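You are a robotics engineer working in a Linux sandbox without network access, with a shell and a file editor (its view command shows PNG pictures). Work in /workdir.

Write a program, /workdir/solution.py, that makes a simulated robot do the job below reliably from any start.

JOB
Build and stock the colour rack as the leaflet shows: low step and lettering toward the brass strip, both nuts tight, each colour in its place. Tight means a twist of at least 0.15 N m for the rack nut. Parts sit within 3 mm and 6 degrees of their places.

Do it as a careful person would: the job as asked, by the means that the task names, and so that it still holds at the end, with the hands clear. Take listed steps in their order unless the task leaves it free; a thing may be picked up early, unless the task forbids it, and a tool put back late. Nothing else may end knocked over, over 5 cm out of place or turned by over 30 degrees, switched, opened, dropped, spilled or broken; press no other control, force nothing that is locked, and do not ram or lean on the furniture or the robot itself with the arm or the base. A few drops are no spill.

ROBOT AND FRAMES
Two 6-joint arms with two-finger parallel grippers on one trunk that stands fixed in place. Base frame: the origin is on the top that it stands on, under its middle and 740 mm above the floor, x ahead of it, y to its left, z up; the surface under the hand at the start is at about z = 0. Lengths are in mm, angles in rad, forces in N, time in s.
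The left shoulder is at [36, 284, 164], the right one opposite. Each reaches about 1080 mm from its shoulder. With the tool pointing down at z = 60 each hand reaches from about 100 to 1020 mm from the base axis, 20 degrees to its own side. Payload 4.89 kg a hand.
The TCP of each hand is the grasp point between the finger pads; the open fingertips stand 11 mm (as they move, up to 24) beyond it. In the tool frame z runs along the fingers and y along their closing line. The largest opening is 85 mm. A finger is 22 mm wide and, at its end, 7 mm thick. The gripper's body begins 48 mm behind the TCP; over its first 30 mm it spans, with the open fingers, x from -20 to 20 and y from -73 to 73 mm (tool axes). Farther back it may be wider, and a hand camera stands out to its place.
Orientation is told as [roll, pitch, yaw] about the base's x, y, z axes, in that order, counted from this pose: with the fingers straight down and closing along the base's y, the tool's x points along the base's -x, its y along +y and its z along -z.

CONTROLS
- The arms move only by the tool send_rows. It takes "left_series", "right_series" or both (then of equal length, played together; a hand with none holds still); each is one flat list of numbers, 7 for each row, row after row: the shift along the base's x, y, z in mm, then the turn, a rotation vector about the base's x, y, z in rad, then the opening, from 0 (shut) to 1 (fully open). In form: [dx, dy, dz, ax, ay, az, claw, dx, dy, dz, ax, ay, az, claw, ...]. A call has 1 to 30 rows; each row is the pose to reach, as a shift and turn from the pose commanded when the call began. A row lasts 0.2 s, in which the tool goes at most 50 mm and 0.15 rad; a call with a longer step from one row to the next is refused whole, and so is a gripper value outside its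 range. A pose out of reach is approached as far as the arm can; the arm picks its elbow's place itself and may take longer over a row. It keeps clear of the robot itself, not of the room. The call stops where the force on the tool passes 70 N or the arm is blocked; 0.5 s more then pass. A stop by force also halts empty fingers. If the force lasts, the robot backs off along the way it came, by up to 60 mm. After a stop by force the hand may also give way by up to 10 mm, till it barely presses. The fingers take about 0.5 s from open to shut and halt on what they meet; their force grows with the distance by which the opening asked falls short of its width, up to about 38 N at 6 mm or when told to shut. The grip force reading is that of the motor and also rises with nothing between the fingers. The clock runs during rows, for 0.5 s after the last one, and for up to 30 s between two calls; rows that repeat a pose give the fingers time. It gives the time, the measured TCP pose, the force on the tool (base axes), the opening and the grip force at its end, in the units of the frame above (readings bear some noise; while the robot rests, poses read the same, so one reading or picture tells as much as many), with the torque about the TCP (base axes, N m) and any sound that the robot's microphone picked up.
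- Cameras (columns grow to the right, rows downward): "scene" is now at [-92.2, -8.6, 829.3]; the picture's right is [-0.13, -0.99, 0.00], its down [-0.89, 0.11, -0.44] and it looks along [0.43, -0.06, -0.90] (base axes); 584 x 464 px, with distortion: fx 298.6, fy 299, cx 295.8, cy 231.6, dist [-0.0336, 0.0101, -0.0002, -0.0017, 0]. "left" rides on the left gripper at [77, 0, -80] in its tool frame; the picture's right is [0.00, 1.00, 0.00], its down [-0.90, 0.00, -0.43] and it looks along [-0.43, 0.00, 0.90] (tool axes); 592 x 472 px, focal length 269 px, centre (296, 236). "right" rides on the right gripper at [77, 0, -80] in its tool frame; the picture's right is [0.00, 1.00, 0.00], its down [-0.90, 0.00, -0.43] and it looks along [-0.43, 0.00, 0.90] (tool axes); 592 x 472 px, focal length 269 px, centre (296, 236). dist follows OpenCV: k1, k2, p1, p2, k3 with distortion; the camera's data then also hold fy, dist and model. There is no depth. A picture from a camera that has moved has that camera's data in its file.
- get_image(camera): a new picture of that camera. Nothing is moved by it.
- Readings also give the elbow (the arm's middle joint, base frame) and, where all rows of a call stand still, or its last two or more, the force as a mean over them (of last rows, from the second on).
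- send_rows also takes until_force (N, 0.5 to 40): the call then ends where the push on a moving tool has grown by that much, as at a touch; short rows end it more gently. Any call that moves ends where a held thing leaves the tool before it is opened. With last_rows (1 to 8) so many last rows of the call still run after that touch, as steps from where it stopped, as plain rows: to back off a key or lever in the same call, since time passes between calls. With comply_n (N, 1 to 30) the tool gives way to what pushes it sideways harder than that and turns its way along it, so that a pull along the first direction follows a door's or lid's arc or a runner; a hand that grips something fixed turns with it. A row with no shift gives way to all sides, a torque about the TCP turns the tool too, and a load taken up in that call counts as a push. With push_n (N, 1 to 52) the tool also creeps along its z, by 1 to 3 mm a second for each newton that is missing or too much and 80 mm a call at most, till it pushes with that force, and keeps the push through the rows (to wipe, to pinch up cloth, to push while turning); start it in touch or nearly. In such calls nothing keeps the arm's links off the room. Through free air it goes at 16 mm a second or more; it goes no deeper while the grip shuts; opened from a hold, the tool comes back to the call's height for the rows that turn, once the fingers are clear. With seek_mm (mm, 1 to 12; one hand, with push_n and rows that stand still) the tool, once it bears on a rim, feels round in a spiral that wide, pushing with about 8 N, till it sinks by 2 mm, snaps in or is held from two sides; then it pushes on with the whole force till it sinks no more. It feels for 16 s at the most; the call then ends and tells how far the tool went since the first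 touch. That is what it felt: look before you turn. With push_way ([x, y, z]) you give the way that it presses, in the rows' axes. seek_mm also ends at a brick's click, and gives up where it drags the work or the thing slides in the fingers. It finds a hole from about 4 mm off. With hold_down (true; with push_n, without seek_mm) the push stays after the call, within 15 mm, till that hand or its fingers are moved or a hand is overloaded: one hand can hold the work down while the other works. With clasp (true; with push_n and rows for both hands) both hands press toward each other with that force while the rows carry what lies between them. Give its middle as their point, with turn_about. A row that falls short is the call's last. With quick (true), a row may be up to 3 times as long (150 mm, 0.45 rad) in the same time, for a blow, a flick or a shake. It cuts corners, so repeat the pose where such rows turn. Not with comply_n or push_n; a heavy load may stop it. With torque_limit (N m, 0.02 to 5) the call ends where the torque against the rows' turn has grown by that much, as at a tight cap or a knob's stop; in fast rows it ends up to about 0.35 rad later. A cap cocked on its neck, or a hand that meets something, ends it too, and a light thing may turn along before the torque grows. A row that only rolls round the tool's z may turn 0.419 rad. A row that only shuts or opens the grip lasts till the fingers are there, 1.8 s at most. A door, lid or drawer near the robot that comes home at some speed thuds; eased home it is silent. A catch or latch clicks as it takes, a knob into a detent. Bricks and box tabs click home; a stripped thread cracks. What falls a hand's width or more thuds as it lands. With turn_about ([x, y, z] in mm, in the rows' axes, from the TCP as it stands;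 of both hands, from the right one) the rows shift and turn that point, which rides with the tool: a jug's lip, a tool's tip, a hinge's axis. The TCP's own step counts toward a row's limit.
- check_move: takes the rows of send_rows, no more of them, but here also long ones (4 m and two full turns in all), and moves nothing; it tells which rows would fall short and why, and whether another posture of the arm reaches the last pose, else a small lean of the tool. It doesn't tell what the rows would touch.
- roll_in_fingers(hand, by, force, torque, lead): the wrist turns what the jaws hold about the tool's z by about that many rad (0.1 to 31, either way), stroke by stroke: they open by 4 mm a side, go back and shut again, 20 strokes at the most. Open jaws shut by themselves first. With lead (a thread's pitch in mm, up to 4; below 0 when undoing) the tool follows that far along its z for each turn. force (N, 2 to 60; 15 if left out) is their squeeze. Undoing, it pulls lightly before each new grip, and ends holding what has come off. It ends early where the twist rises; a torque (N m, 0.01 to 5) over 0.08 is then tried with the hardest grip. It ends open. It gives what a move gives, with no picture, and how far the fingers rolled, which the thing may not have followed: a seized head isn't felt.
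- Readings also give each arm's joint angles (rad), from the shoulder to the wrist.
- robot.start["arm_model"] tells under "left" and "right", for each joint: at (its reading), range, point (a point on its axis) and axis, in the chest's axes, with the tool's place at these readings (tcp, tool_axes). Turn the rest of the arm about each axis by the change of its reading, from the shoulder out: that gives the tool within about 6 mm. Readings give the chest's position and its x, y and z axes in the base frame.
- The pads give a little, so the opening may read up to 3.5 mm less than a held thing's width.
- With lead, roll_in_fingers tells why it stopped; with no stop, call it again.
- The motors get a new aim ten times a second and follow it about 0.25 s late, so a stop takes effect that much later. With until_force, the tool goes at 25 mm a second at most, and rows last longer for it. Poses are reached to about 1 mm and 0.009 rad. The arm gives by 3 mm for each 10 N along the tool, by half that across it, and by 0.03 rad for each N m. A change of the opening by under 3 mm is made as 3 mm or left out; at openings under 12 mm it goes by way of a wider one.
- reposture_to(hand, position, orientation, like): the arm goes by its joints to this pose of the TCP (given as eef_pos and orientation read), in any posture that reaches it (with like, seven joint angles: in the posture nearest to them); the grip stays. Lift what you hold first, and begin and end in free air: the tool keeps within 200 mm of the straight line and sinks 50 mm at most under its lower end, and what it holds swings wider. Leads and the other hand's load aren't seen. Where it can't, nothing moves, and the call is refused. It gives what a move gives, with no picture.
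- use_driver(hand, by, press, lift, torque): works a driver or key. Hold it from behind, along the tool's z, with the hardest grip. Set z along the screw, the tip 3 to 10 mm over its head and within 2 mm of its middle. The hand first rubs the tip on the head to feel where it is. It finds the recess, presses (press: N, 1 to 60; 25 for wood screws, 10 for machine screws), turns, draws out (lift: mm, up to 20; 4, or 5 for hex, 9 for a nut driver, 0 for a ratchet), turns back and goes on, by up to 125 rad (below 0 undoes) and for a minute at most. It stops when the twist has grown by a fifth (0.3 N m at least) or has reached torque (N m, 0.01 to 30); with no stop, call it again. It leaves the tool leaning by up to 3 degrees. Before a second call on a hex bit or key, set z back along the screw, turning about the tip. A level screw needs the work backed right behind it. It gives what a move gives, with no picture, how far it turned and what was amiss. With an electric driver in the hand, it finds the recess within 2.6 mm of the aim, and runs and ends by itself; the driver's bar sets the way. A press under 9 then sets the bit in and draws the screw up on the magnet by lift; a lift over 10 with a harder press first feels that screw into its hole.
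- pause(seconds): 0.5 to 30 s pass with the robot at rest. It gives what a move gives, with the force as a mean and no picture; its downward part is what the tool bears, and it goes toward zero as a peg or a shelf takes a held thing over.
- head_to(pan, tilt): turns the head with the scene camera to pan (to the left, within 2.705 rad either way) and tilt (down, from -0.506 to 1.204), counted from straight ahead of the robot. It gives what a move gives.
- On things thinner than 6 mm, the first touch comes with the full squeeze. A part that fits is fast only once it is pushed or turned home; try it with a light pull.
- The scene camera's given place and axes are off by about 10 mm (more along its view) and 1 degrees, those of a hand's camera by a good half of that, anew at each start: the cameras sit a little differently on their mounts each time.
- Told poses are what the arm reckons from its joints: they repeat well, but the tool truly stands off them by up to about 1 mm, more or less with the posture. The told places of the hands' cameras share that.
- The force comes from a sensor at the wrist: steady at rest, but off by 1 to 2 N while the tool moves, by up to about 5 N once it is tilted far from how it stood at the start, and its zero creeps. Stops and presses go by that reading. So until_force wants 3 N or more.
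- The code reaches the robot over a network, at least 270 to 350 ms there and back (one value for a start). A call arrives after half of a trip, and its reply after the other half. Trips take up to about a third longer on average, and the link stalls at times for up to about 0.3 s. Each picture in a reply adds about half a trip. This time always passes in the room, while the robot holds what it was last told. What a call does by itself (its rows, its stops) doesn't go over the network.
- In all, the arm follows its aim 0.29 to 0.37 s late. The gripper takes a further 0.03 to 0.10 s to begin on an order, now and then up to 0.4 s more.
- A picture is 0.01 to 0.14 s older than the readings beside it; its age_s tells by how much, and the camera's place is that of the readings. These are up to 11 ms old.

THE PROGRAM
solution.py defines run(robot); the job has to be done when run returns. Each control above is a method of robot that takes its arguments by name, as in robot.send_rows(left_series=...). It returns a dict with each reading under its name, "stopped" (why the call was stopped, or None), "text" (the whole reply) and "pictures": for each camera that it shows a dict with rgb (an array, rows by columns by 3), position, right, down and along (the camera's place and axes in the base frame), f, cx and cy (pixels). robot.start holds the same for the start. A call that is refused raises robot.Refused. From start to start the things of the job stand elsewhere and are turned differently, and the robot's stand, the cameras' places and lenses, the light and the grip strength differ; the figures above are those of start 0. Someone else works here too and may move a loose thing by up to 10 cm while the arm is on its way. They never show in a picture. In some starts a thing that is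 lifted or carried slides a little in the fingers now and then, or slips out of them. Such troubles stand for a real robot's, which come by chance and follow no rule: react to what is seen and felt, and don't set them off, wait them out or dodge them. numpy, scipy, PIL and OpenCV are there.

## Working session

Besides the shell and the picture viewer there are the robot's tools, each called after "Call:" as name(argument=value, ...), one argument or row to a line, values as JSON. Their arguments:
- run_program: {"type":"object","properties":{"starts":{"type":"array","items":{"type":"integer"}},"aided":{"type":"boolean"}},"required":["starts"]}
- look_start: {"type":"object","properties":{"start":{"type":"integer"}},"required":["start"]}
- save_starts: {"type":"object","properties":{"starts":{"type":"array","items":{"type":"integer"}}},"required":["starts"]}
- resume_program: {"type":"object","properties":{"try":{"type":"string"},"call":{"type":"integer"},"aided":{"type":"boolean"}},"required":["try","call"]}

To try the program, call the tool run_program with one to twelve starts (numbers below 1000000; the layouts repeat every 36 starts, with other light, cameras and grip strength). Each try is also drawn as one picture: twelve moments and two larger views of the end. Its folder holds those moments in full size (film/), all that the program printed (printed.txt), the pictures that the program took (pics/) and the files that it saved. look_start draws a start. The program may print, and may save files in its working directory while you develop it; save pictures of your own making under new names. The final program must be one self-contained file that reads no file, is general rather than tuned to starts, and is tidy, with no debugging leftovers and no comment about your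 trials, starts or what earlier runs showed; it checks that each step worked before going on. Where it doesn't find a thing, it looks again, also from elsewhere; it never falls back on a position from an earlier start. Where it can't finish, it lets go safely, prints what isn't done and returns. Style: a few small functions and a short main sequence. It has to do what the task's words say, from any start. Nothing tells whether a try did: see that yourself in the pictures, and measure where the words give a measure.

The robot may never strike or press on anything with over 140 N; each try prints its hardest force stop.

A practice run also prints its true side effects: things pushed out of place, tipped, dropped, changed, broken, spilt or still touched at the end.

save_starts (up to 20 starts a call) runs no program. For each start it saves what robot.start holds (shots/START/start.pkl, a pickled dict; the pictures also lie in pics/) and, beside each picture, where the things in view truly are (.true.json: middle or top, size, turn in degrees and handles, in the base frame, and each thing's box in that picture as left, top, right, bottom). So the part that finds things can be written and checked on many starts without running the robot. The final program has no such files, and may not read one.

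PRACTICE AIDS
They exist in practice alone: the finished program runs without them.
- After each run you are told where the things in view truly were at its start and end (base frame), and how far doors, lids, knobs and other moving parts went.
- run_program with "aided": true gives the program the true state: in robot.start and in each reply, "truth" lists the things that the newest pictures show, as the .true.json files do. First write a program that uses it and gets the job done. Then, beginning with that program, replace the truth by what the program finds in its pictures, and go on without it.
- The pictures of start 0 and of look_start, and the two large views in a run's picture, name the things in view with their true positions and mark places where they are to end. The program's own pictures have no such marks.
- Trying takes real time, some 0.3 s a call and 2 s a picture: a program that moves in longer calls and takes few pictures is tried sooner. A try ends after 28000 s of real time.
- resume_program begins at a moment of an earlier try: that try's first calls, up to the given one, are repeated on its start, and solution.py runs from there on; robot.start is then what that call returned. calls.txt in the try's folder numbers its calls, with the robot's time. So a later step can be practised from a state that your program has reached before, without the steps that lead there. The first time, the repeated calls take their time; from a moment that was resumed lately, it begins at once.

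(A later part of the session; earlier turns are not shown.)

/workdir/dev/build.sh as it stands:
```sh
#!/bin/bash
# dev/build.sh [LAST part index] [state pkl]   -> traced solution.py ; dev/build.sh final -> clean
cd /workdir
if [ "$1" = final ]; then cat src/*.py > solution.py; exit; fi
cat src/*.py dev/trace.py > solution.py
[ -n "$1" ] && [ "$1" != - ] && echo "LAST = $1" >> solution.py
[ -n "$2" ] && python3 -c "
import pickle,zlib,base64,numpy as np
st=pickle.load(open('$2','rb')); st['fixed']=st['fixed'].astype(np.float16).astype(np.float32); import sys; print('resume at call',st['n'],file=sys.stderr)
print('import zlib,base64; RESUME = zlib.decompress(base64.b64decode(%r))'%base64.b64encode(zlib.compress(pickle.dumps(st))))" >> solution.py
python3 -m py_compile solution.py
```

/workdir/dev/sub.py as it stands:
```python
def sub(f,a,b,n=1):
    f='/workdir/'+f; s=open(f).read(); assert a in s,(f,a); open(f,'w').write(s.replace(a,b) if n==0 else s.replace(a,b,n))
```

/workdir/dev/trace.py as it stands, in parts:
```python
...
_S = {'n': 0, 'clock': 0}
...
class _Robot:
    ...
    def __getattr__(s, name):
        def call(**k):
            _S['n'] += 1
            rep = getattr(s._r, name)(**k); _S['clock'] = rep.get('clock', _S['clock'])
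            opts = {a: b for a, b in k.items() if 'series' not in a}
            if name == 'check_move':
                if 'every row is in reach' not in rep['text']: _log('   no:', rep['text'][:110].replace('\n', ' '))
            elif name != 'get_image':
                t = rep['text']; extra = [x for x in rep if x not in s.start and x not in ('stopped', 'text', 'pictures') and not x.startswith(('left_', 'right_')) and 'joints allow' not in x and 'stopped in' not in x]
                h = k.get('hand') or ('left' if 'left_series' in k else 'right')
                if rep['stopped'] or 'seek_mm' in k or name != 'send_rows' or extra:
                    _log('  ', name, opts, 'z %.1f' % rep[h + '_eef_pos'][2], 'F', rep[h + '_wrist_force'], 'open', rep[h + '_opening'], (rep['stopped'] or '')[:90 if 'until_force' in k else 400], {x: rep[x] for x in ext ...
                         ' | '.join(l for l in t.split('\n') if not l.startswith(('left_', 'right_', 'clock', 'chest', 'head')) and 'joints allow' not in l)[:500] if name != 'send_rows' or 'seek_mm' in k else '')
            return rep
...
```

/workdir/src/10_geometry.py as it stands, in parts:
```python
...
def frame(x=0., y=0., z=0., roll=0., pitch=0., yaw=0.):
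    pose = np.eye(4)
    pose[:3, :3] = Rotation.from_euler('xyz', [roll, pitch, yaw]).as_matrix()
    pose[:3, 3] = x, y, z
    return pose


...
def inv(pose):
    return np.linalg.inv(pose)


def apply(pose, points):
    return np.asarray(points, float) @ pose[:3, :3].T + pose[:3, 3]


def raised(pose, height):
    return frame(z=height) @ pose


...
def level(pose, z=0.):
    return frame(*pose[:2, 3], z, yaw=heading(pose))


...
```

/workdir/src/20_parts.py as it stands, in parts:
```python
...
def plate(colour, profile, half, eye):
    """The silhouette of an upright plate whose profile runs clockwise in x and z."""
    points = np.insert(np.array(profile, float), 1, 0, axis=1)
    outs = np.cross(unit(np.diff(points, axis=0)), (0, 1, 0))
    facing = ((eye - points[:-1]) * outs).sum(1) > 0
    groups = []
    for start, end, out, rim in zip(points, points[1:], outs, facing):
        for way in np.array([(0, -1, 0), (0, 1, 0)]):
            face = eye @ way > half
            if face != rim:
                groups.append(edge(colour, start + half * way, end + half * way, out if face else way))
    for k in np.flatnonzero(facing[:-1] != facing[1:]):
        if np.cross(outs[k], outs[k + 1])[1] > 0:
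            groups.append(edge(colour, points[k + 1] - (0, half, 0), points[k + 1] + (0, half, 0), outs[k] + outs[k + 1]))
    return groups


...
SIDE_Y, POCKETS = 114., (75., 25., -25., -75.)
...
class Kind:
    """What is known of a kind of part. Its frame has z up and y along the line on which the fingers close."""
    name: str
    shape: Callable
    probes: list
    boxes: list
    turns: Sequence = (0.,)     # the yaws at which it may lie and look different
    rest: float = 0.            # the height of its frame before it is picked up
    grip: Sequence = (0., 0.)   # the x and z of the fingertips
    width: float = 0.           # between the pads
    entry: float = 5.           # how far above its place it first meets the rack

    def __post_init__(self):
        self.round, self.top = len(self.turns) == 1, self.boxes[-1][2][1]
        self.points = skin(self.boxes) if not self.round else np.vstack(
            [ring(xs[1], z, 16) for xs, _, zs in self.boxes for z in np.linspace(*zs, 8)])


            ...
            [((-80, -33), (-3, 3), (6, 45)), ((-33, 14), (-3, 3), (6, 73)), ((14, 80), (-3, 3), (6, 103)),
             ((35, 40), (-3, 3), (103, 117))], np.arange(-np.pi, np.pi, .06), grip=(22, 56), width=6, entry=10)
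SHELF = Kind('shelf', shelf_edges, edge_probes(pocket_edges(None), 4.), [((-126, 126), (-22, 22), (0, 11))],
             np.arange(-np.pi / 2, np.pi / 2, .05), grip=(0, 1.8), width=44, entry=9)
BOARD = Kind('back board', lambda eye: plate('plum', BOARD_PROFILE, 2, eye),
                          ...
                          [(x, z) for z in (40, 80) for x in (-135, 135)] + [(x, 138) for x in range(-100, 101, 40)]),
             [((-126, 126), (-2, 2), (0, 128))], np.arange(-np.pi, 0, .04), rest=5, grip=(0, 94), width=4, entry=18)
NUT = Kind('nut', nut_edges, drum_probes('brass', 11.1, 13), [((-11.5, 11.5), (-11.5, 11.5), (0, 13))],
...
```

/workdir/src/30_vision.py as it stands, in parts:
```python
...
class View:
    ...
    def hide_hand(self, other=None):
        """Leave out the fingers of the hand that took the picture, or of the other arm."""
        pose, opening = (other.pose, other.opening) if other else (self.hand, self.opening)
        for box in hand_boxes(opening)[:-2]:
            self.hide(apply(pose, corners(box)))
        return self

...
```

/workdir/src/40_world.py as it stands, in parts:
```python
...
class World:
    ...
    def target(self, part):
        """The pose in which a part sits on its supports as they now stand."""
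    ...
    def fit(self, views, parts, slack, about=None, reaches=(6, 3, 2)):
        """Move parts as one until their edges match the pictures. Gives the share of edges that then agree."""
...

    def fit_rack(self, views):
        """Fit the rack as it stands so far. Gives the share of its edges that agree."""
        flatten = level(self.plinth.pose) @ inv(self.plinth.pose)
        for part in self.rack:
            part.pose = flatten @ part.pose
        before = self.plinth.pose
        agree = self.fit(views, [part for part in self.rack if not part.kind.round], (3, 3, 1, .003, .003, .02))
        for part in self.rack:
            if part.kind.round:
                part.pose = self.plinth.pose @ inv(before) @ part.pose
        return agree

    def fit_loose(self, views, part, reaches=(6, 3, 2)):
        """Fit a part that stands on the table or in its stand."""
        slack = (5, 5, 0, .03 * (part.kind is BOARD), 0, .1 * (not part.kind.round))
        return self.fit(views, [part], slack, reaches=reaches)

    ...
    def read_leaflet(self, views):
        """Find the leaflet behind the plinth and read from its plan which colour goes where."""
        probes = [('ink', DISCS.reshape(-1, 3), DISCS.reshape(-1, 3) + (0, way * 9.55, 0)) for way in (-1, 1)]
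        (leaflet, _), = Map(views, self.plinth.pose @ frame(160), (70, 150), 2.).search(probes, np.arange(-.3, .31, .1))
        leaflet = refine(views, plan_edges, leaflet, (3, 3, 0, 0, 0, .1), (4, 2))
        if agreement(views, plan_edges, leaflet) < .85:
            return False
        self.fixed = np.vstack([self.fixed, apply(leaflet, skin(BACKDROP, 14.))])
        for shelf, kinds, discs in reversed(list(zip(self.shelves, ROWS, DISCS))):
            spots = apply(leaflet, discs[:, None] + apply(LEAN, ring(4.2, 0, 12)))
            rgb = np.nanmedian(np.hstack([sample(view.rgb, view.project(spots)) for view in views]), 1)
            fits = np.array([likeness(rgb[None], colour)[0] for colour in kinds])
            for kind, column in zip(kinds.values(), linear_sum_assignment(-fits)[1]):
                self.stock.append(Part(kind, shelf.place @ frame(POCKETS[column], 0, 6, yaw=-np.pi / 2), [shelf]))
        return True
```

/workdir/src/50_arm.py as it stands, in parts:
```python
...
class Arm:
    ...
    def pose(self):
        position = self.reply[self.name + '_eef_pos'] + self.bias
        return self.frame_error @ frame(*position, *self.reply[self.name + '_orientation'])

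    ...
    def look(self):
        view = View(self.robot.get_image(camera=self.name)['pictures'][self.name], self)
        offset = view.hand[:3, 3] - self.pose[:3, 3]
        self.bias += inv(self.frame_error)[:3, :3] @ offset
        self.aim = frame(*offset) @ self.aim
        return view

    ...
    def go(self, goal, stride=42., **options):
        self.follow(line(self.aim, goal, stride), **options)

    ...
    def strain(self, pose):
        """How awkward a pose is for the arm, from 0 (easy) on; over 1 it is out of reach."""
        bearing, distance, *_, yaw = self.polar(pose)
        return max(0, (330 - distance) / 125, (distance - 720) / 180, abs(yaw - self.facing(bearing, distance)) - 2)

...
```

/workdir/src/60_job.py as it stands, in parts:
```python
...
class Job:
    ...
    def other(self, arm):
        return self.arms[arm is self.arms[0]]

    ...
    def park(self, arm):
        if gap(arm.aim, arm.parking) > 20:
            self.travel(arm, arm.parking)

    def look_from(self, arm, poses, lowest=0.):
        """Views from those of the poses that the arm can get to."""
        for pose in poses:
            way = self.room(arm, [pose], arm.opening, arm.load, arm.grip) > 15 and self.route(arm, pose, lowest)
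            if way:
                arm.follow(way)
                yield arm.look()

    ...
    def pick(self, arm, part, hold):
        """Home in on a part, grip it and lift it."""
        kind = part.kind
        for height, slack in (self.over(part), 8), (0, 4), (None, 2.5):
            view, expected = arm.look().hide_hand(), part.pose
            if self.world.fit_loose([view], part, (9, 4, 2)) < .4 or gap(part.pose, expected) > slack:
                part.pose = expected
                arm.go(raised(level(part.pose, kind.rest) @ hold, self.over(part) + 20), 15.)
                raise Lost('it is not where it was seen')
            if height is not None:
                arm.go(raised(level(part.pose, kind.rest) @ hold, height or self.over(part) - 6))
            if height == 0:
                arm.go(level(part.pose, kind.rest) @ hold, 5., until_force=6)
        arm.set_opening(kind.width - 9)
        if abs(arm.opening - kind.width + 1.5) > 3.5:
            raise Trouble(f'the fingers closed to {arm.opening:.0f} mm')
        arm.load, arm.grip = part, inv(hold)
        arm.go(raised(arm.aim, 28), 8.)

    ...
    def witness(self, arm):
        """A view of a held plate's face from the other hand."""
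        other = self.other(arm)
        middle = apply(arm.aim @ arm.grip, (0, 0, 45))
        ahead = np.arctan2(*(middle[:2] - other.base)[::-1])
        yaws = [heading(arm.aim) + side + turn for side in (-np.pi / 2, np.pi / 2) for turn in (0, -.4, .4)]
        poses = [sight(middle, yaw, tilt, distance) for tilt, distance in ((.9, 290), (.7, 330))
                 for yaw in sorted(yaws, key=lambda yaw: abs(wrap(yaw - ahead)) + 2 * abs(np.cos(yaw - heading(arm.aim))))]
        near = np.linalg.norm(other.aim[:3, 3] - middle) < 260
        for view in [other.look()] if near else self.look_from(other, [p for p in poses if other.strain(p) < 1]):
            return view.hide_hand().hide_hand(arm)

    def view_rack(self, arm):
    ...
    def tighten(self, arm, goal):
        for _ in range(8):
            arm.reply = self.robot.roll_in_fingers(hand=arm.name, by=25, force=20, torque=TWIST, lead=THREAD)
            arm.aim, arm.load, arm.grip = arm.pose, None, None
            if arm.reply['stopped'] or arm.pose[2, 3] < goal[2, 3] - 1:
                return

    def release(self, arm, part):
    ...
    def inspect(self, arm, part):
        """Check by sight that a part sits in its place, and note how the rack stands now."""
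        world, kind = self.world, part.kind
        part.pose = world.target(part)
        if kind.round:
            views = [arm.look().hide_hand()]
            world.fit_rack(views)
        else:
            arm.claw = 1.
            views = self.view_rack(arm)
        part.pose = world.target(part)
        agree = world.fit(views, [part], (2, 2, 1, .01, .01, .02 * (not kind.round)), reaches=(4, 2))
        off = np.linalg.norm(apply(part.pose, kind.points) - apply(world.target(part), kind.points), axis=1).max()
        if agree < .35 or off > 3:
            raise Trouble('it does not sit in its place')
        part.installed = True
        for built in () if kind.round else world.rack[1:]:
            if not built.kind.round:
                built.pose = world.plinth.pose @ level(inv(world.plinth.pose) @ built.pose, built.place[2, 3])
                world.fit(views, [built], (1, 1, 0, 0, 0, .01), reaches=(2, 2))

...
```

```bash
cd /workdir; cat runs/014_start4/log.txt | cut -c1-420
```

```text
[240 0s] ==== part 5 nut
[243 442s]  plan right hand [281.18 124.85  27.94   0.     0.     0.39] turn -0.39
[244 442s]    fit fit_loose nut right agree 0.80 [-0.    0.59  0.  ] [0. 0. 0.]
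[246 444s]    fit fit_loose nut right agree 0.97 [0.12 0.06 0.  ] [0. 0. 0.]
[249 447s]    fit fit_loose nut right agree 0.93 [ 0.08 -0.12  0.  ] [0. 0. 0.]
[251 452s]  picked, opening 22.2 F [-0.1, 0.1, 0.0]
[254 455s]    fit fit_rack plinth right agree 0.94 [0.27 0.27 0.53] [ 0. -2.  0.]
[254 455s]    fit measure nut right agree 1.00 [-0.35 -0.19  0.02] [-0.  0. -0.]
[256 460s]    send_rows {'until_force': 4} z 137.5 F [0.0, -0.1, 1.3] open 22.2 stopped in row 11 (right hand): the force on the tool changed by as much as was asked; the {} 
[256 460s]  lower: short 3.9 F [0.0, -0.1, 1.3]
[257 522s]    roll_in_fingers {'hand': 'right', 'by': 25, 'force': 20, 'torque': 0.22, 'lead': 0.8} z 134.2 F [0.3, -0.7, 0.5] open 34.3  {'fingers rolled': 17.802, 'strokes': 7} fingers rolled: 17.802 | strokes: 7
[258 582s]    roll_in_fingers {'hand': 'right', 'by': 25, 'force': 20, 'torque': 0.22, 'lead': 0.8} z 131.6 F [0.0, -0.4, 0.2] open 34.3  {'fingers rolled': 15.708, 'strokes': 6} fingers rolled: 15.708 | strokes: 6
[261 586s]    fit fit_rack plinth right agree 0.94 [0.22 0.46 1.32] [-3. -1.  3.]
[261 586s]    fit inspect nut right agree 0.94 [-0.74 -0.17 -0.44] [ 0. -0.  0.]
[261 586s]  seated [-0.37 -0.48 -0.44  0.04 -0.04  0.  ]
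[261 586s] ==== part 6 nut
[264 593s]  plan right hand [336.02 303.44  27.94   0.     0.     0.  ] turn 0.00
[265 593s]    fit fit_loose nut right agree 0.81 [0.81 0.33 0.  ] [0. 0. 0.]
[267 595s]    fit fit_loose nut right agree 0.99 [-0.08 -0.38  0.  ] [0. 0. 0.]
[270 598s]    fit fit_loose nut right agree 0.93 [ 0.13 -0.1   0.  ] [0. 0. 0.]
[272 602s]  picked, opening 22.6 F [-0.3, 0.1, -0.6]
[275 608s]    fit fit_rack plinth right agree 0.93 [-0.38 -0.07  0.62] [ 3. -2. -1.]
[275 608s]    fit measure nut right agree 1.00 [-0.13 -0.05  0.04] [-0.  2. -0.]
[277 613s]    send_rows {'until_force': 4} z 137.4 F [0.1, 0.0, 1.0] open 22.6 stopped in row 11 (right hand): the force on the tool changed by as much as was asked; the {} 
[277 613s]  lower: short 4.3 F [0.1, 0.0, 1.0]
[278 676s]    roll_in_fingers {'hand': 'right', 'by': 25, 'force': 20, 'torque': 0.22, 'lead': 0.8} z 134.5 F [-0.1, 0.0, -0.2] open 34.3  {'fingers rolled': 18.326, 'strokes': 7} fingers rolled: 18.326 | strokes: 7
[279 737s]    roll_in_fingers {'hand': 'right', 'by': 25, 'force': 20, 'torque': 0.22, 'lead': 0.8} z 131.7 F [0.0, 0.0, 0.2] open 34.3  {'fingers rolled': 15.708, 'strokes': 6} fingers rolled: 15.708 | strokes: 6
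[282 740s]    fit fit_rack plinth right agree 0.95 [ 0.31 -0.    0.38] [ 3.  1. -3.]
[282 740s]    fit inspect nut right agree 0.98 [-0.72  0.86  0.35] [ 0. -0. -0.]
[282 740s]  seated [ 0.03  0.49  0.35  0.01 -0.02 -0.  ]
[282 740s] ==== part 7 back board
[285 745s]  plan right hand [ 592.85 -447.94  123.61    0.02    0.     -1.03] turn 0.00
[286 745s]    fit fit_loose back board right agree 0.97 [-1.47 -0.09 -0.  ] [ 0.  0. -6.]
[288 747s]    fit fit_loose back board right agree 0.55 [-0.15  0.15  0.  ] [0. 0. 1.]
[291 752s]    fit fit_loose back board right agree 0.37 [ 0.02 -1.12 -0.  ] [-8.  0.  2.]
[292 754s] !! pick it is not where it was seen
[298 762s] find back board True [ 595.52 -446.14    5.      0.02    0.     -1.03]
[301 768s]  plan right hand [ 593.4  -447.4   123.62    0.02    0.     -1.03] turn 0.00
[302 768s]    fit fit_loose back board right agree 0.97 [-0.94 -0.62  0.  ] [ 4.  0. -0.]
[304 770s]    fit fit_loose back board right agree 0.41 [-0.09 -1.04 -0.  ] [-9.  0.  1.]
[307 775s]    fit fit_loose back board right agree 0.55 [ 0.   -0.05 -0.  ] [ 0.  0. -0.]
[309 779s]  picked, opening 3.9 F [0.5, -0.1, -1.4]
[317 799s]    fit fit_rack plinth right agree 0.96 [ 0.4  -0.34  1.15] [ 3. -5.  2.]
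[317 799s]    fit measure back board left agree 0.97 [0.29 1.48 2.07] [-0.  6.  0.]
[326 812s]    send_rows {} z 241.6 F [0.5, -0.5, -1.2] open 3.9  {'right hand out of reach, approached as far as the arm can': 'row 1 (row 1: the arm would meet the other arm; short by 27.0 mm and 0.0 rad)'} 
[326 812s] !! lower the right hand did not arrive: out of reach
```

```bash
cd /workdir/runs/014_start4; python3 ../../dev/mont.py f0286_fit_loose_board.jpg f0288_fit_loose_board.jpg f0291_fit_loose_board.jpg f0317_fit_rack_plinth.jpg f0317_measure_board.jpg f0282_inspect_nut.jpg -o /tmp/m.png -s 0.55 -c 3
```

```text
(no output)
```

View /tmp/m.png

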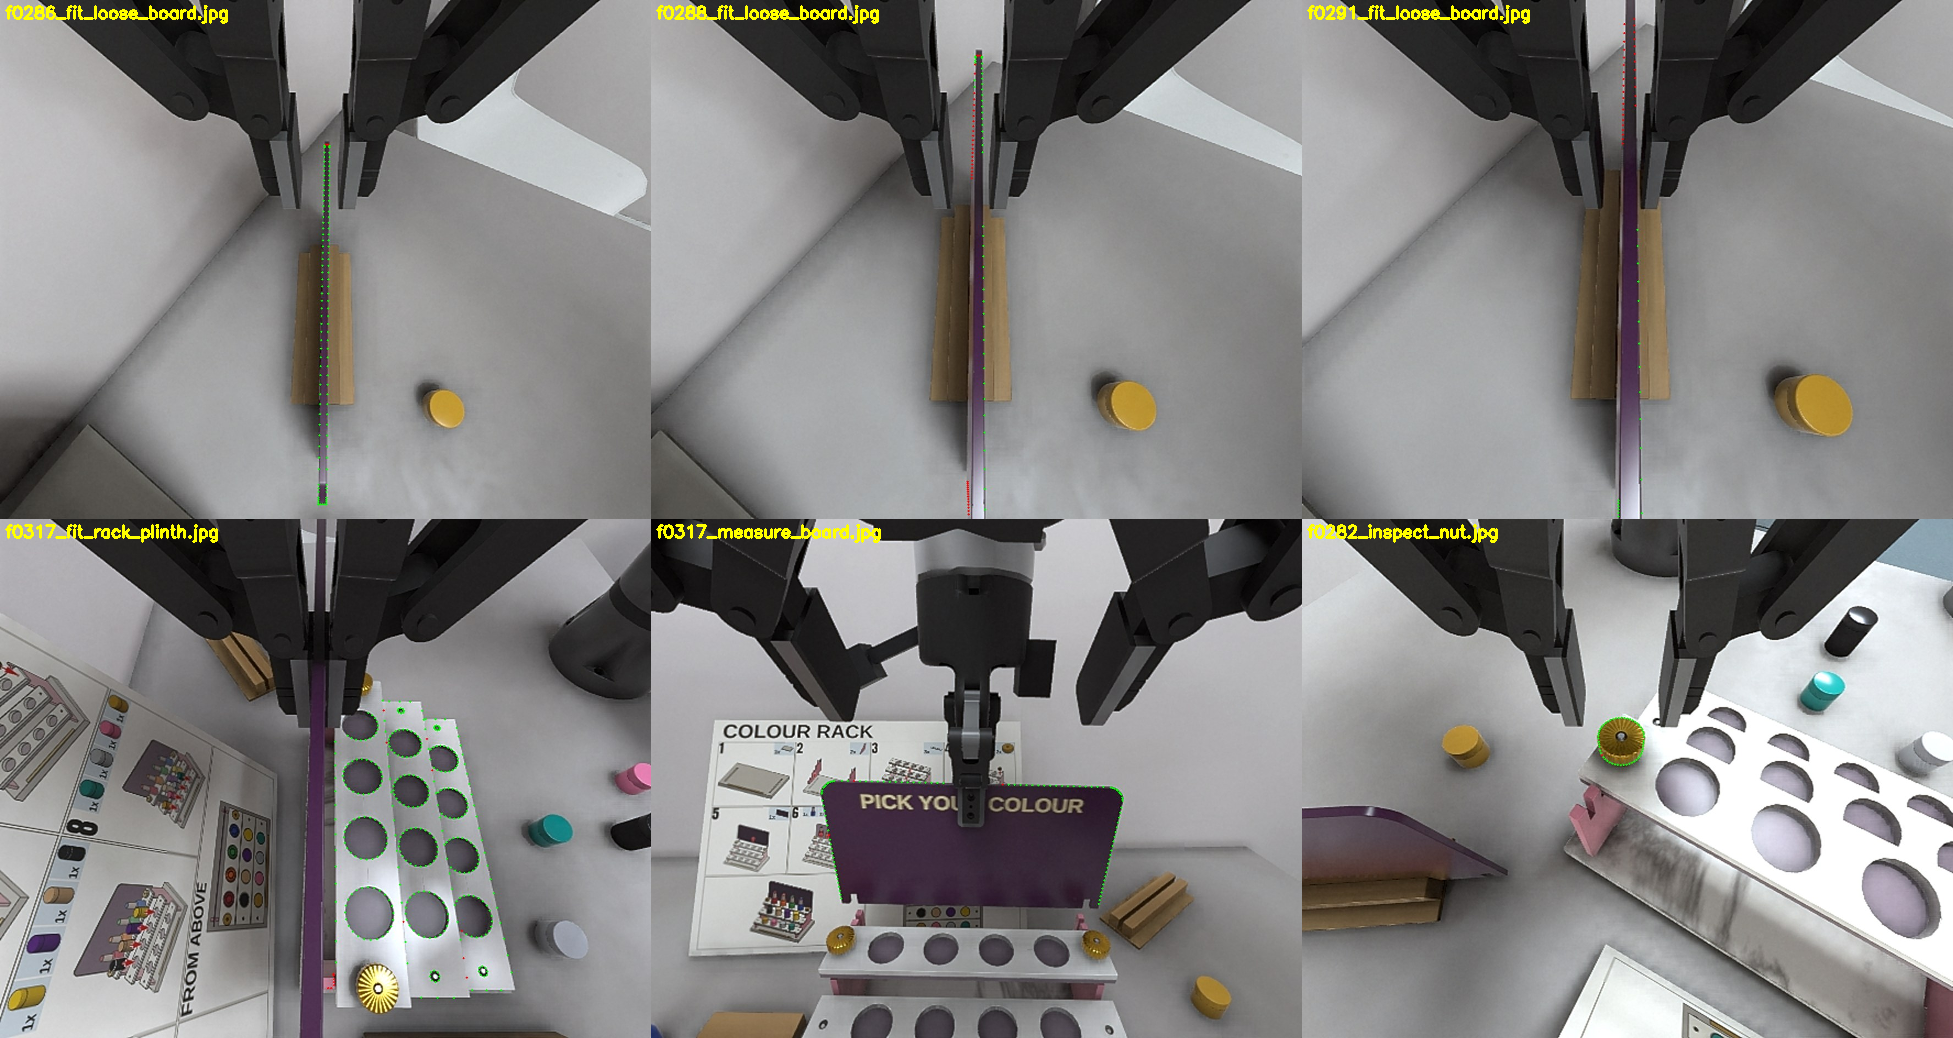

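```bash
cd /workdir; python3 - <<'E'
exec(open('dev/sub.py').read())
sub('src/20_parts.py',"            face = eye @ way > half\n","            face = eye @ way > half + .06 * np.linalg.norm(eye - (0, 0, 60))\n")
sub('src/20_parts.py','''"""The silhouette of an upright plate whose profile runs clockwise in x and z."""''','''"""The silhouette of an upright plate whose profile runs clockwise in x and z. A face that is seen nearly
    edge-on shows no colour and is left out."""''')
sub('src/60_job.py',"level(part.pose, kind.rest) @ hold","part.pose @ hold",0)
sub('src/60_job.py','''        near = np.linalg.norm(other.aim[:3, 3] - middle) < 260
        for view in [other.look()] if near else self.look_from(other, [p for p in poses if other.strain(p) < 1]):
            return view.hide_hand().hide_hand(arm)
''','''        for view in self.look_from(other, [pose for pose in poses if other.strain(pose) < 1]):
            self.park(other)
            return view.hide_hand().hide_hand(arm)
''')
sub('src/60_job.py','''            if arm.reply['stopped'] or arm.pose[2, 3] < goal[2, 3] - 1:
                return
''','''            if arm.reply['stopped']:
                return
            if arm.pose[2, 3] < goal[2, 3] - 1:
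                arm.go(raised(arm.aim, goal[2, 3] + 1 - arm.pose[2, 3]))
''')
sub('src/60_job.py','for _ in range(8):\n            arm.reply','for _ in range(5):\n            arm.reply')
E
dev/build.sh 12 runs/013_start4/state05.pkl
```

```text
resume at call 240
```

Call:
resume_program(
  try="runs/013_start4",
  call=240,
)

```text
start 4: the program ran to its end; ended at 881 s after 78 calls; force stops 0; side effects: none; picture: runs/015_start4/film.png
truly, at the start (base frame, mm): marble plinth middle [417.0, -168.0, 9.0], turned -94.0 degrees; stepped side middle [385.0, 70.0, 62.0], turned -93.0 degrees; stepped side middle [382.0, 18.0, 62.0], turned -93.0 degrees; rack shelf middle [319.0, -359.0, 6.0], turned -2.0 degrees; rack shelf middle [304.0, -620.0, 6.0], turned 1.0 degrees; rack shelf middle [281.0, -513.0, 6.0], turned -4.0 degrees; back board middle [594.0, -447.0, 69.0], turned -59.0 degrees; gold glitter pot middle [460.0, -432.0, 13.0], turned 39.0 degrees; pink glitter pot middle [121.0, -220.0, 13.0], turned 70.0 degrees; silver glitter pot middle [276.0, -65.0, 13.0], turned 35.0 degrees; teal glitter pot middle [247.0, -165.0, 13.0], turned -54.0 degrees; black powder jar middle [157.0, -157.0, 21.0], turned 141.0 degrees; beige powder jar middle [135.0, 98.0, 21.0], turned 164.0 degrees; purple powder jar middle [417.0, 187.0, 21.0], turned 43.0 degrees; yellow powder jar middle [183.0, 180.0, 21.0], turned -66.0 degrees; red lacquer bottle middle [117.0, 35.0, 34.0], turned -30.0 degrees
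truly, at the end (base frame, mm): marble plinth middle [417.0, -168.0, 9.0], turned -94.0 degrees; stepped side middle [412.0, -282.0, 64.0], turned -94.0 degrees; stepped side middle [426.0, -54.0, 64.0], turned -94.0 degrees; rack shelf middle [410.0, -167.0, 72.0], turned 87.0 degrees; rack shelf middle [363.0, -164.0, 44.0], turned 86.0 degrees; rack shelf middle [457.0, -170.0, 99.0], turned 86.0 degrees; back board middle [490.0, -172.0, 139.0], turned -93.0 degrees; gold glitter pot middle [460.0, -432.0, 13.0], turned 39.0 degrees; pink glitter pot middle [121.0, -220.0, 13.0], turned 70.0 degrees; silver glitter pot middle [276.0, -65.0, 13.0], turned 35.0 degrees; teal glitter pot middle [247.0, -165.0, 13.0], turned -54.0 degrees; black powder jar middle [157.0, -157.0, 21.0], turned 141.0 degrees; beige powder jar middle [135.0, 98.0, 21.0], turned 164.0 degrees; purple powder jar middle [417.0, 187.0, 21.0], turned 43.0 degrees; yellow powder jar middle [183.0, 180.0, 21.0], turned -66.0 degrees; red lacquer bottle middle [117.0, 35.0, 34.0], turned -30.0 degrees
Not done: it does not sit in its place
```

```bash
cd /workdir; cat runs/015_start4/log.txt | cut -c1-520 | grep -v fit_loose; cd runs/015_start4; python3 ../../dev/mont.py $(ls f*.jpg | tail -2) -o /tmp/m.png -s 0.7 -c 2
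```

```text
[240 0s] ==== part 5 nut
[243 442s]  plan right hand [281.18 124.85  27.94   0.     0.     0.39] turn -0.39
[251 452s]  picked, opening 22.2 F [0.1, -0.3, 0.0]
[254 455s]    fit fit_rack plinth right agree 0.92 [0.2  0.24 0.54] [ 1. -2. -0.]
[254 455s]    fit measure nut right agree 1.00 [-0.38 -0.2  -0.03] [-2.  4. -0.]
[256 460s]    send_rows {'until_force': 4} z 137.9 F [0.2, -0.1, 1.1] open 22.2 stopped in row 12 (right hand): the force on the tool changed by as much as was asked; the {} 
[256 460s]  lower: short 4.4 F [0.2, -0.1, 1.1]
[257 522s]    roll_in_fingers {'hand': 'right', 'by': 25, 'force': 20, 'torque': 0.22, 'lead': 0.8} z 134.4 F [0.6, -0.2, 0.5] open 34.3  {'fingers rolled': 17.802, 'strokes': 7} fingers rolled: 17.802 | strokes: 7
[258 582s]    roll_in_fingers {'hand': 'right', 'by': 25, 'force': 20, 'torque': 0.22, 'lead': 0.8} z 131.4 F [-0.2, -0.8, 0.3] open 34.3  {'fingers rolled': 15.708, 'strokes': 6} fingers rolled: 15.708 | strokes: 6
[260 620s]    roll_in_fingers {'hand': 'right', 'by': 25, 'force': 20, 'torque': 0.22, 'lead': 0.8} z 131.5 F [0.2, 0.1, 0.1] open 34.3 the twist at the wrist rose to the torque asked for {'fingers rolled': 4.363, 'strokes': 4} fingers rolled: 4.363 | strokes: 4 | stopped: the twist at the wrist rose to the torque asked for
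[263 623s]    fit fit_rack plinth right agree 0.89 [ 0.3   0.19 -0.07] [ 11. -15.   4.]
[263 623s]    fit inspect nut right agree 1.00 [ 0.44  0.98 -1.56] [-0.  1.  0.]
[263 623s]  seated [ 0.81  0.66 -1.56 -0.01  0.12  0.  ]
[263 623s] ==== part 6 nut
[266 629s]  plan right hand [336.02 303.44  27.94   0.     0.     0.  ] turn 0.00
[274 638s]  picked, opening 22.6 F [-0.1, 0.0, -0.8]
[277 645s]    fit fit_rack plinth right agree 0.88 [-0.48  0.61 -0.11] [10. -4.  0.]
[277 645s]    fit measure nut right agree 1.00 [-0.05  0.03  0.12] [-0. -1. -0.]
[279 650s]    send_rows {'until_force': 4} z 137.3 F [0.0, 0.1, 0.9] open 22.6 stopped in row 10 (right hand): the force on the tool changed by as much as was asked; the {} 
[279 650s]  lower: short 5.6 F [0.0, 0.1, 0.9]
[280 712s]    roll_in_fingers {'hand': 'right', 'by': 25, 'force': 20, 'torque': 0.22, 'lead': 0.8} z 134.6 F [-0.4, -0.3, 0.3] open 34.3  {'fingers rolled': 18.326, 'strokes': 7} fingers rolled: 18.326 | strokes: 7
[281 773s]    roll_in_fingers {'hand': 'right', 'by': 25, 'force': 20, 'torque': 0.22, 'lead': 0.8} z 132.3 F [0.3, -0.3, -0.1] open 34.3  {'fingers rolled': 15.708, 'strokes': 6} fingers rolled: 15.708 | strokes: 6
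[282 806s]    roll_in_fingers {'hand': 'right', 'by': 25, 'force': 20, 'torque': 0.22, 'lead': 0.8} z 131.8 F [0.1, -0.1, 0.0] open 34.3 the twist at the wrist rose to the torque asked for {'fingers rolled': 3.473, 'strokes': 4} fingers rolled: 3.473 | strokes: 4 | stopped: the twist at the wrist rose to the torque asked for
[285 810s]    fit fit_rack plinth right agree 0.95 [-0.65 -1.12  0.79] [ 0. -4.  0.]
[285 810s]    fit inspect nut right agree 1.00 [-0.47  0.28 -0.2 ] [ 1.  1. -0.]
[285 810s]  seated [ 0.28 -0.09 -0.2   0.05  0.05 -0.  ]
[285 810s] ==== part 7 back board
[288 814s]  plan right hand [ 592.85 -447.94  123.61    0.02    0.     -1.03] turn 0.00
[296 824s]  picked, opening 3.9 F [-0.2, 0.2, -2.0]
[308 861s]    fit fit_rack plinth right agree 0.96 [ 0.27 -0.38  0.65] [-6. -3. -0.]
[308 861s]    fit measure back board left agree 0.97 [0.58 1.57 1.47] [0. 5. 0.]
[312 870s]    send_rows {'until_force': 4} z 194.0 F [0.6, 0.8, 1.5] open 3.9 stopped in row 16 (right hand): the force on the tool changed by as much as was asked; the {} 
[312 870s]  lower: short 1.3 F [0.6, 0.8, 1.5]
[318 880s]    fit fit_rack plinth right agree 0.91 [ 0.72 -0.03  0.56] [ -0. -16.   0.]
[318 880s]    fit inspect back board right agree 0.99 [-0.59  1.93  0.36] [-5. -2. -3.]
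[318 880s] !! inspect it does not sit in its place
```

View /tmp/m.png

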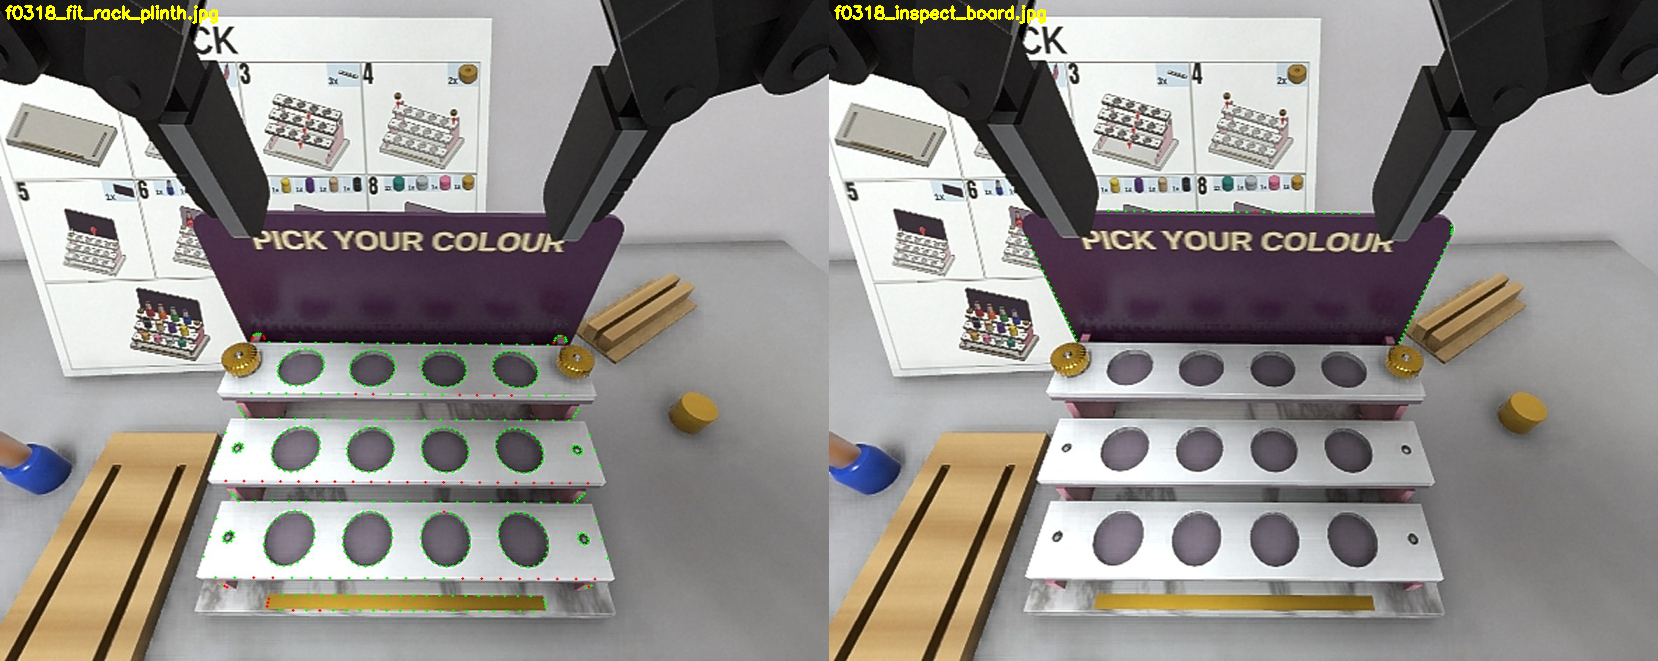

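```bash
cd /workdir
python3 - <<'E'
exec(open('dev/sub.py').read())
s=open('src/40_world.py').read()
a=s.index('    def fit_rack'); b=s.index('    def fit_loose')
s=s[:a]+'''    def fit_rack(self, views):
        """Fit the rack as it stands so far. Gives the share of its edges that agree."""
        before, rack = self.plinth.pose, self.rack
        agree = self.fit(views, [part for part in rack if not part.kind.round], (3, 3, 1, 0, 0, .02), level(before))
        for part in rack:
            if part.kind.round:
                part.pose = self.plinth.pose @ inv(before) @ part.pose
        return agree

'''+s[b:]
open('src/40_world.py','w').write(s)
sub('src/60_job.py','''        off = np.linalg.norm(apply(part.pose, kind.points) - apply(world.target(part), kind.points), axis=1).max()
        if agree < .35 or off > 3:
''','''        middle = (0, 0, kind.top / 2)
        if agree < .35 or np.linalg.norm(apply(part.pose, middle) - apply(world.target(part), middle)) > 3:
''')
E
dev/build.sh - runs/015_start4/state07.pkl; sed -n '283,288p' runs/015_start4/calls.txt; head -3 runs/015_start4/calls.txt
```

```text
283 808.1 s send_rows
284 809.7 s send_rows
285 810.0 s get_image
286 810.6 s check_move
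287 810.9 s check_move
288 814.0 s send_rows
1 0.2 s check_move
2 7.2 s send_rows
3 13.8 s send_rowsresume at call 285
```

Call:
resume_program(
  try="runs/015_start4",
  call=285,
)

```text
start 4: the program ran to its end; ended at 917 s after 53 calls; force stops 0; side effects: none; picture: runs/016_start4/film.png
truly, at the start (base frame, mm): marble plinth middle [417.0, -168.0, 9.0], turned -94.0 degrees; stepped side middle [385.0, 70.0, 62.0], turned -93.0 degrees; stepped side middle [382.0, 18.0, 62.0], turned -93.0 degrees; rack shelf middle [319.0, -359.0, 6.0], turned -2.0 degrees; rack shelf middle [304.0, -620.0, 6.0], turned 1.0 degrees; rack shelf middle [281.0, -513.0, 6.0], turned -4.0 degrees; back board middle [594.0, -447.0, 69.0], turned -59.0 degrees; gold glitter pot middle [460.0, -432.0, 13.0], turned 39.0 degrees; pink glitter pot middle [121.0, -220.0, 13.0], turned 70.0 degrees; silver glitter pot middle [276.0, -65.0, 13.0], turned 35.0 degrees; teal glitter pot middle [247.0, -165.0, 13.0], turned -54.0 degrees; black powder jar middle [157.0, -157.0, 21.0], turned 141.0 degrees; beige powder jar middle [135.0, 98.0, 21.0], turned 164.0 degrees; purple powder jar middle [417.0, 187.0, 21.0], turned 43.0 degrees; yellow powder jar middle [183.0, 180.0, 21.0], turned -66.0 degrees; red lacquer bottle middle [117.0, 35.0, 34.0], turned -30.0 degrees
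truly, at the end (base frame, mm): marble plinth middle [417.0, -168.0, 9.0], turned -94.0 degrees; stepped side middle [412.0, -282.0, 64.0], turned -94.0 degrees; stepped side middle [426.0, -54.0, 64.0], turned -94.0 degrees; rack shelf middle [410.0, -167.0, 72.0], turned 87.0 degrees; rack shelf middle [363.0, -164.0, 44.0], turned 86.0 degrees; rack shelf middle [457.0, -170.0, 99.0], turned 86.0 degrees; back board middle [490.0, -172.0, 139.0], turned -93.0 degrees; gold glitter pot middle [460.0, -432.0, 13.0], turned 39.0 degrees; pink glitter pot middle [121.0, -220.0, 13.0], turned 70.0 degrees; silver glitter pot middle [276.0, -65.0, 13.0], turned 35.0 degrees; teal glitter pot middle [247.0, -165.0, 13.0], turned -54.0 degrees; black powder jar middle [157.0, -157.0, 21.0], turned 141.0 degrees; beige powder jar middle [135.0, 98.0, 21.0], turned 164.0 degrees; purple powder jar middle [417.0, 187.0, 21.0], turned 43.0 degrees; yellow powder jar middle [183.0, 180.0, 21.0], turned -66.0 degrees; red lacquer bottle middle [460.0, -95.0, 133.0], turned 147.0 degrees
Not done: it does not sit in its place
```

```bash
cd /workdir; cat runs/016_start4/log.txt | cut -c1-220; cd runs/016_start4; python3 ../../dev/mont.py $(ls f*.jpg | tail -8 | grep -v 'measure_shelf\|rack') -o /tmp/m.png -s 0.55 -c 3
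```

```text
[285 0s] ==== part 7 back board
[288 814s]  plan right hand [ 592.85 -447.94  123.61    0.02    0.     -1.03] turn 0.00
[289 814s]    fit fit_loose back board right agree 0.97 [-1.27 -0.04 -0.  ] [ 1.  0. -6.]
[291 816s]    fit fit_loose back board right agree 0.83 [-0.33 -0.08 -0.  ] [0. 0. 1.]
[294 820s]    fit fit_loose back board right agree 0.56 [ 0.    0.03 -0.  ] [-0.  0.  1.]
[296 824s]  picked, opening 3.9 F [0.0, 0.1, -1.8]
[308 861s]    fit fit_rack plinth right agree 0.95 [0.26 0.01 0.35] [-0. -0. -1.]
[308 861s]    fit measure back board left agree 0.96 [0.47 1.53 1.53] [ 0.  7. -0.]
[312 870s]    send_rows {'until_force': 4} z 193.8 F [0.6, 0.4, 1.0] open 3.9 stopped in row 16 (right hand): the force on the tool changed by as much as was asked; the {} 
[312 870s]  lower: short 1.1 F [0.6, 0.4, 1.0]
[318 880s]    fit fit_rack plinth right agree 0.86 [-0.58 -0.17 -0.62] [0. 0. 1.]
[318 880s]    fit inspect back board right agree 0.97 [-0.56  2.    1.2 ] [ 5. -0. -2.]
[318 880s]    fit inspect side right agree 0.76 [-0.11  0.45  0.  ] [0. 0. 2.]
[318 880s]    fit inspect side right agree 0.89 [-0.16  0.14 -0.  ] [-0.  0. -1.]
[318 880s]    fit inspect shelf right agree 0.96 [-0.11  0.03  0.  ] [-0.  0. -2.]
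[318 880s]    fit inspect shelf right agree 0.86 [ 0.01 -0.03 -0.  ] [0. 0. 0.]
[318 880s]    fit inspect shelf right agree 0.98 [0.09 0.12 0.  ] [-0.  0. -1.]
[318 880s]    fit inspect back board right agree 0.83 [ 0.11  0.03 -0.  ] [-0.  0.  1.]
[318 880s]  seated [-0.07  2.58 -0.   -0.    0.    0.06]
[318 880s] ==== part 8 red bottle
[321 889s]  plan right hand [115.12  36.68  66.65   0.     0.     3.14] turn -3.14
[322 889s]    fit fit_loose red bottle right agree 0.98 [ 0.41 -1.71  0.  ] [0. 0. 0.]
[324 891s]    fit fit_loose red bottle right agree 0.95 [0.29 0.02 0.  ] [0. 0. 0.]
[327 896s]    fit fit_loose red bottle right agree 0.98 [ 0.02 -0.03  0.  ] [0. 0. 0.]
[329 899s]  picked, opening 17.6 F [-0.1, 0.2, -0.7]
[332 907s]    fit fit_rack plinth right agree 0.87 [ 0.25 -0.1   0.07] [0. 0. 0.]
[332 907s]    fit measure shelf right agree 0.86 [0.02 0.05 0.04] [ 0.  0. -0.]
[332 907s]    fit measure red bottle right agree 1.00 [-0.02 -0.22 -0.1 ] [0. 2. 0.]
[334 911s]  lower: short -1.7 F [-0.2, -0.3, 3.1]
[338 916s]    fit fit_rack plinth right agree 0.86 [-0.06  0.01  0.09] [0. 0. 0.]
[338 916s]    fit inspect red bottle right agree 1.00 [ 2.58 -0.37 -5.76] [-2.  4.  0.]
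[338 916s] !! inspect it does not sit in its place
```

View /tmp/m.png

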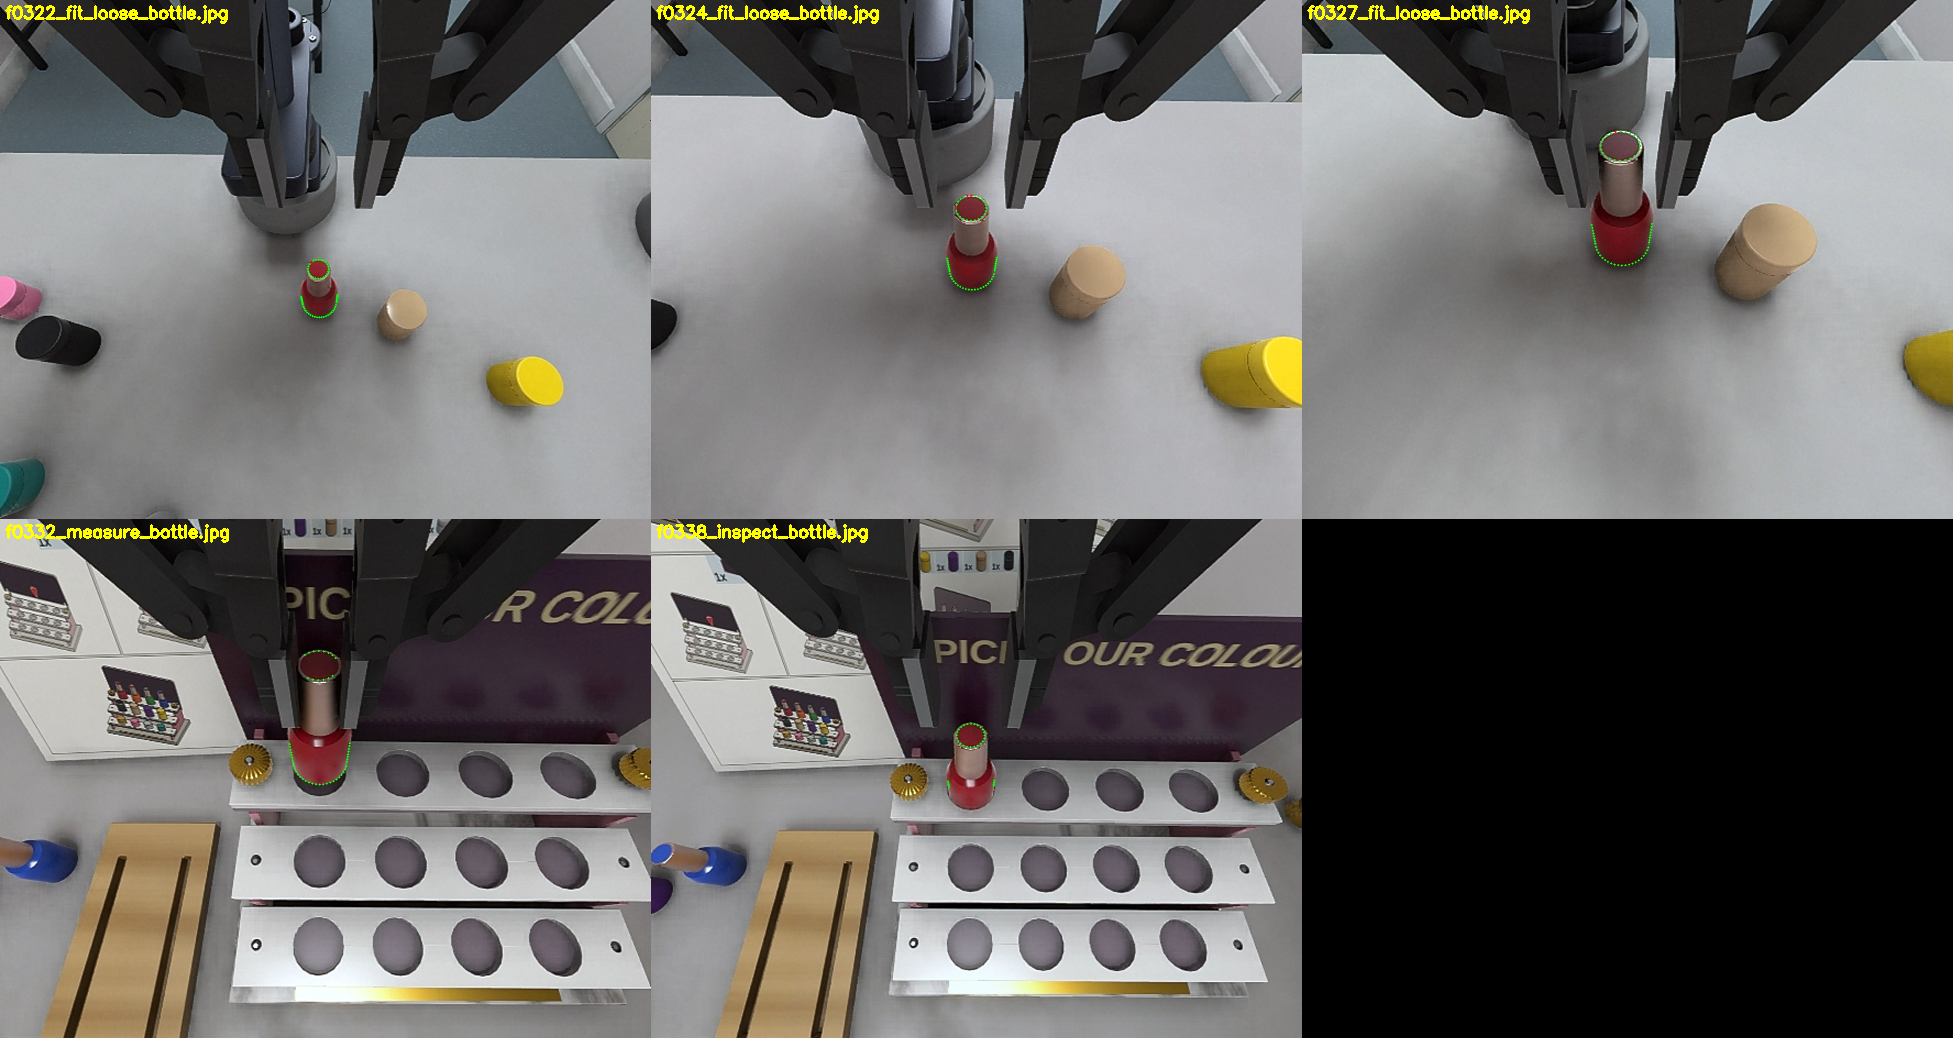

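```bash
cd /workdir; python3 - <<'E'
exec(open('dev/sub.py').read())
sub('src/20_parts.py','''    entry: float = 5.           # how far above its place it first meets the rack
''','''    entry: float = 6.           # how far above its place it first meets the rack
    play: Sequence = (2, 2, 0, 0, 0, 0)     # how far it may sit off its place, in each coordinate
''')
sub('src/20_parts.py','width=6, entry=10)','width=6, entry=10,\n            play=(2, 2, 1, .01, .01, .02))')
sub('src/20_parts.py','width=44, entry=9)','width=44, entry=9, play=(2, 2, 1, .01, .01, .02))')
sub('src/20_parts.py','width=4, entry=18)','width=4, entry=18,\n             play=(2, 0, 1, .04, .01, .02))')
sub('src/60_job.py',"(2, 2, 1, .01, .01, .02 * (not kind.round)), reaches=(4, 2))","kind.play, reaches=(4, 2))")
sub('src/40_world.py',"frame(POCKETS[column], 0, 6,","frame(POCKETS[column], 0, 5,")
sub('dev/trace.py',"            opts = {a: b","""            if rep.get('truth') and name == 'get_image': _S.setdefault('truth', {}).update({(t['name'], i): (_S['n'], t['centre'], t['yaw'], t['tilt']) for t in rep['truth'] for i in [[u for u in rep['truth'] if u['name'] == t['name']].index(t)]}); pickle.dump(rep['truth'], open('truth%04d.pkl' % _S['n'], 'wb'))
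            opts = {a: b""")
E
dev/build.sh
```

```text
(no output)
```

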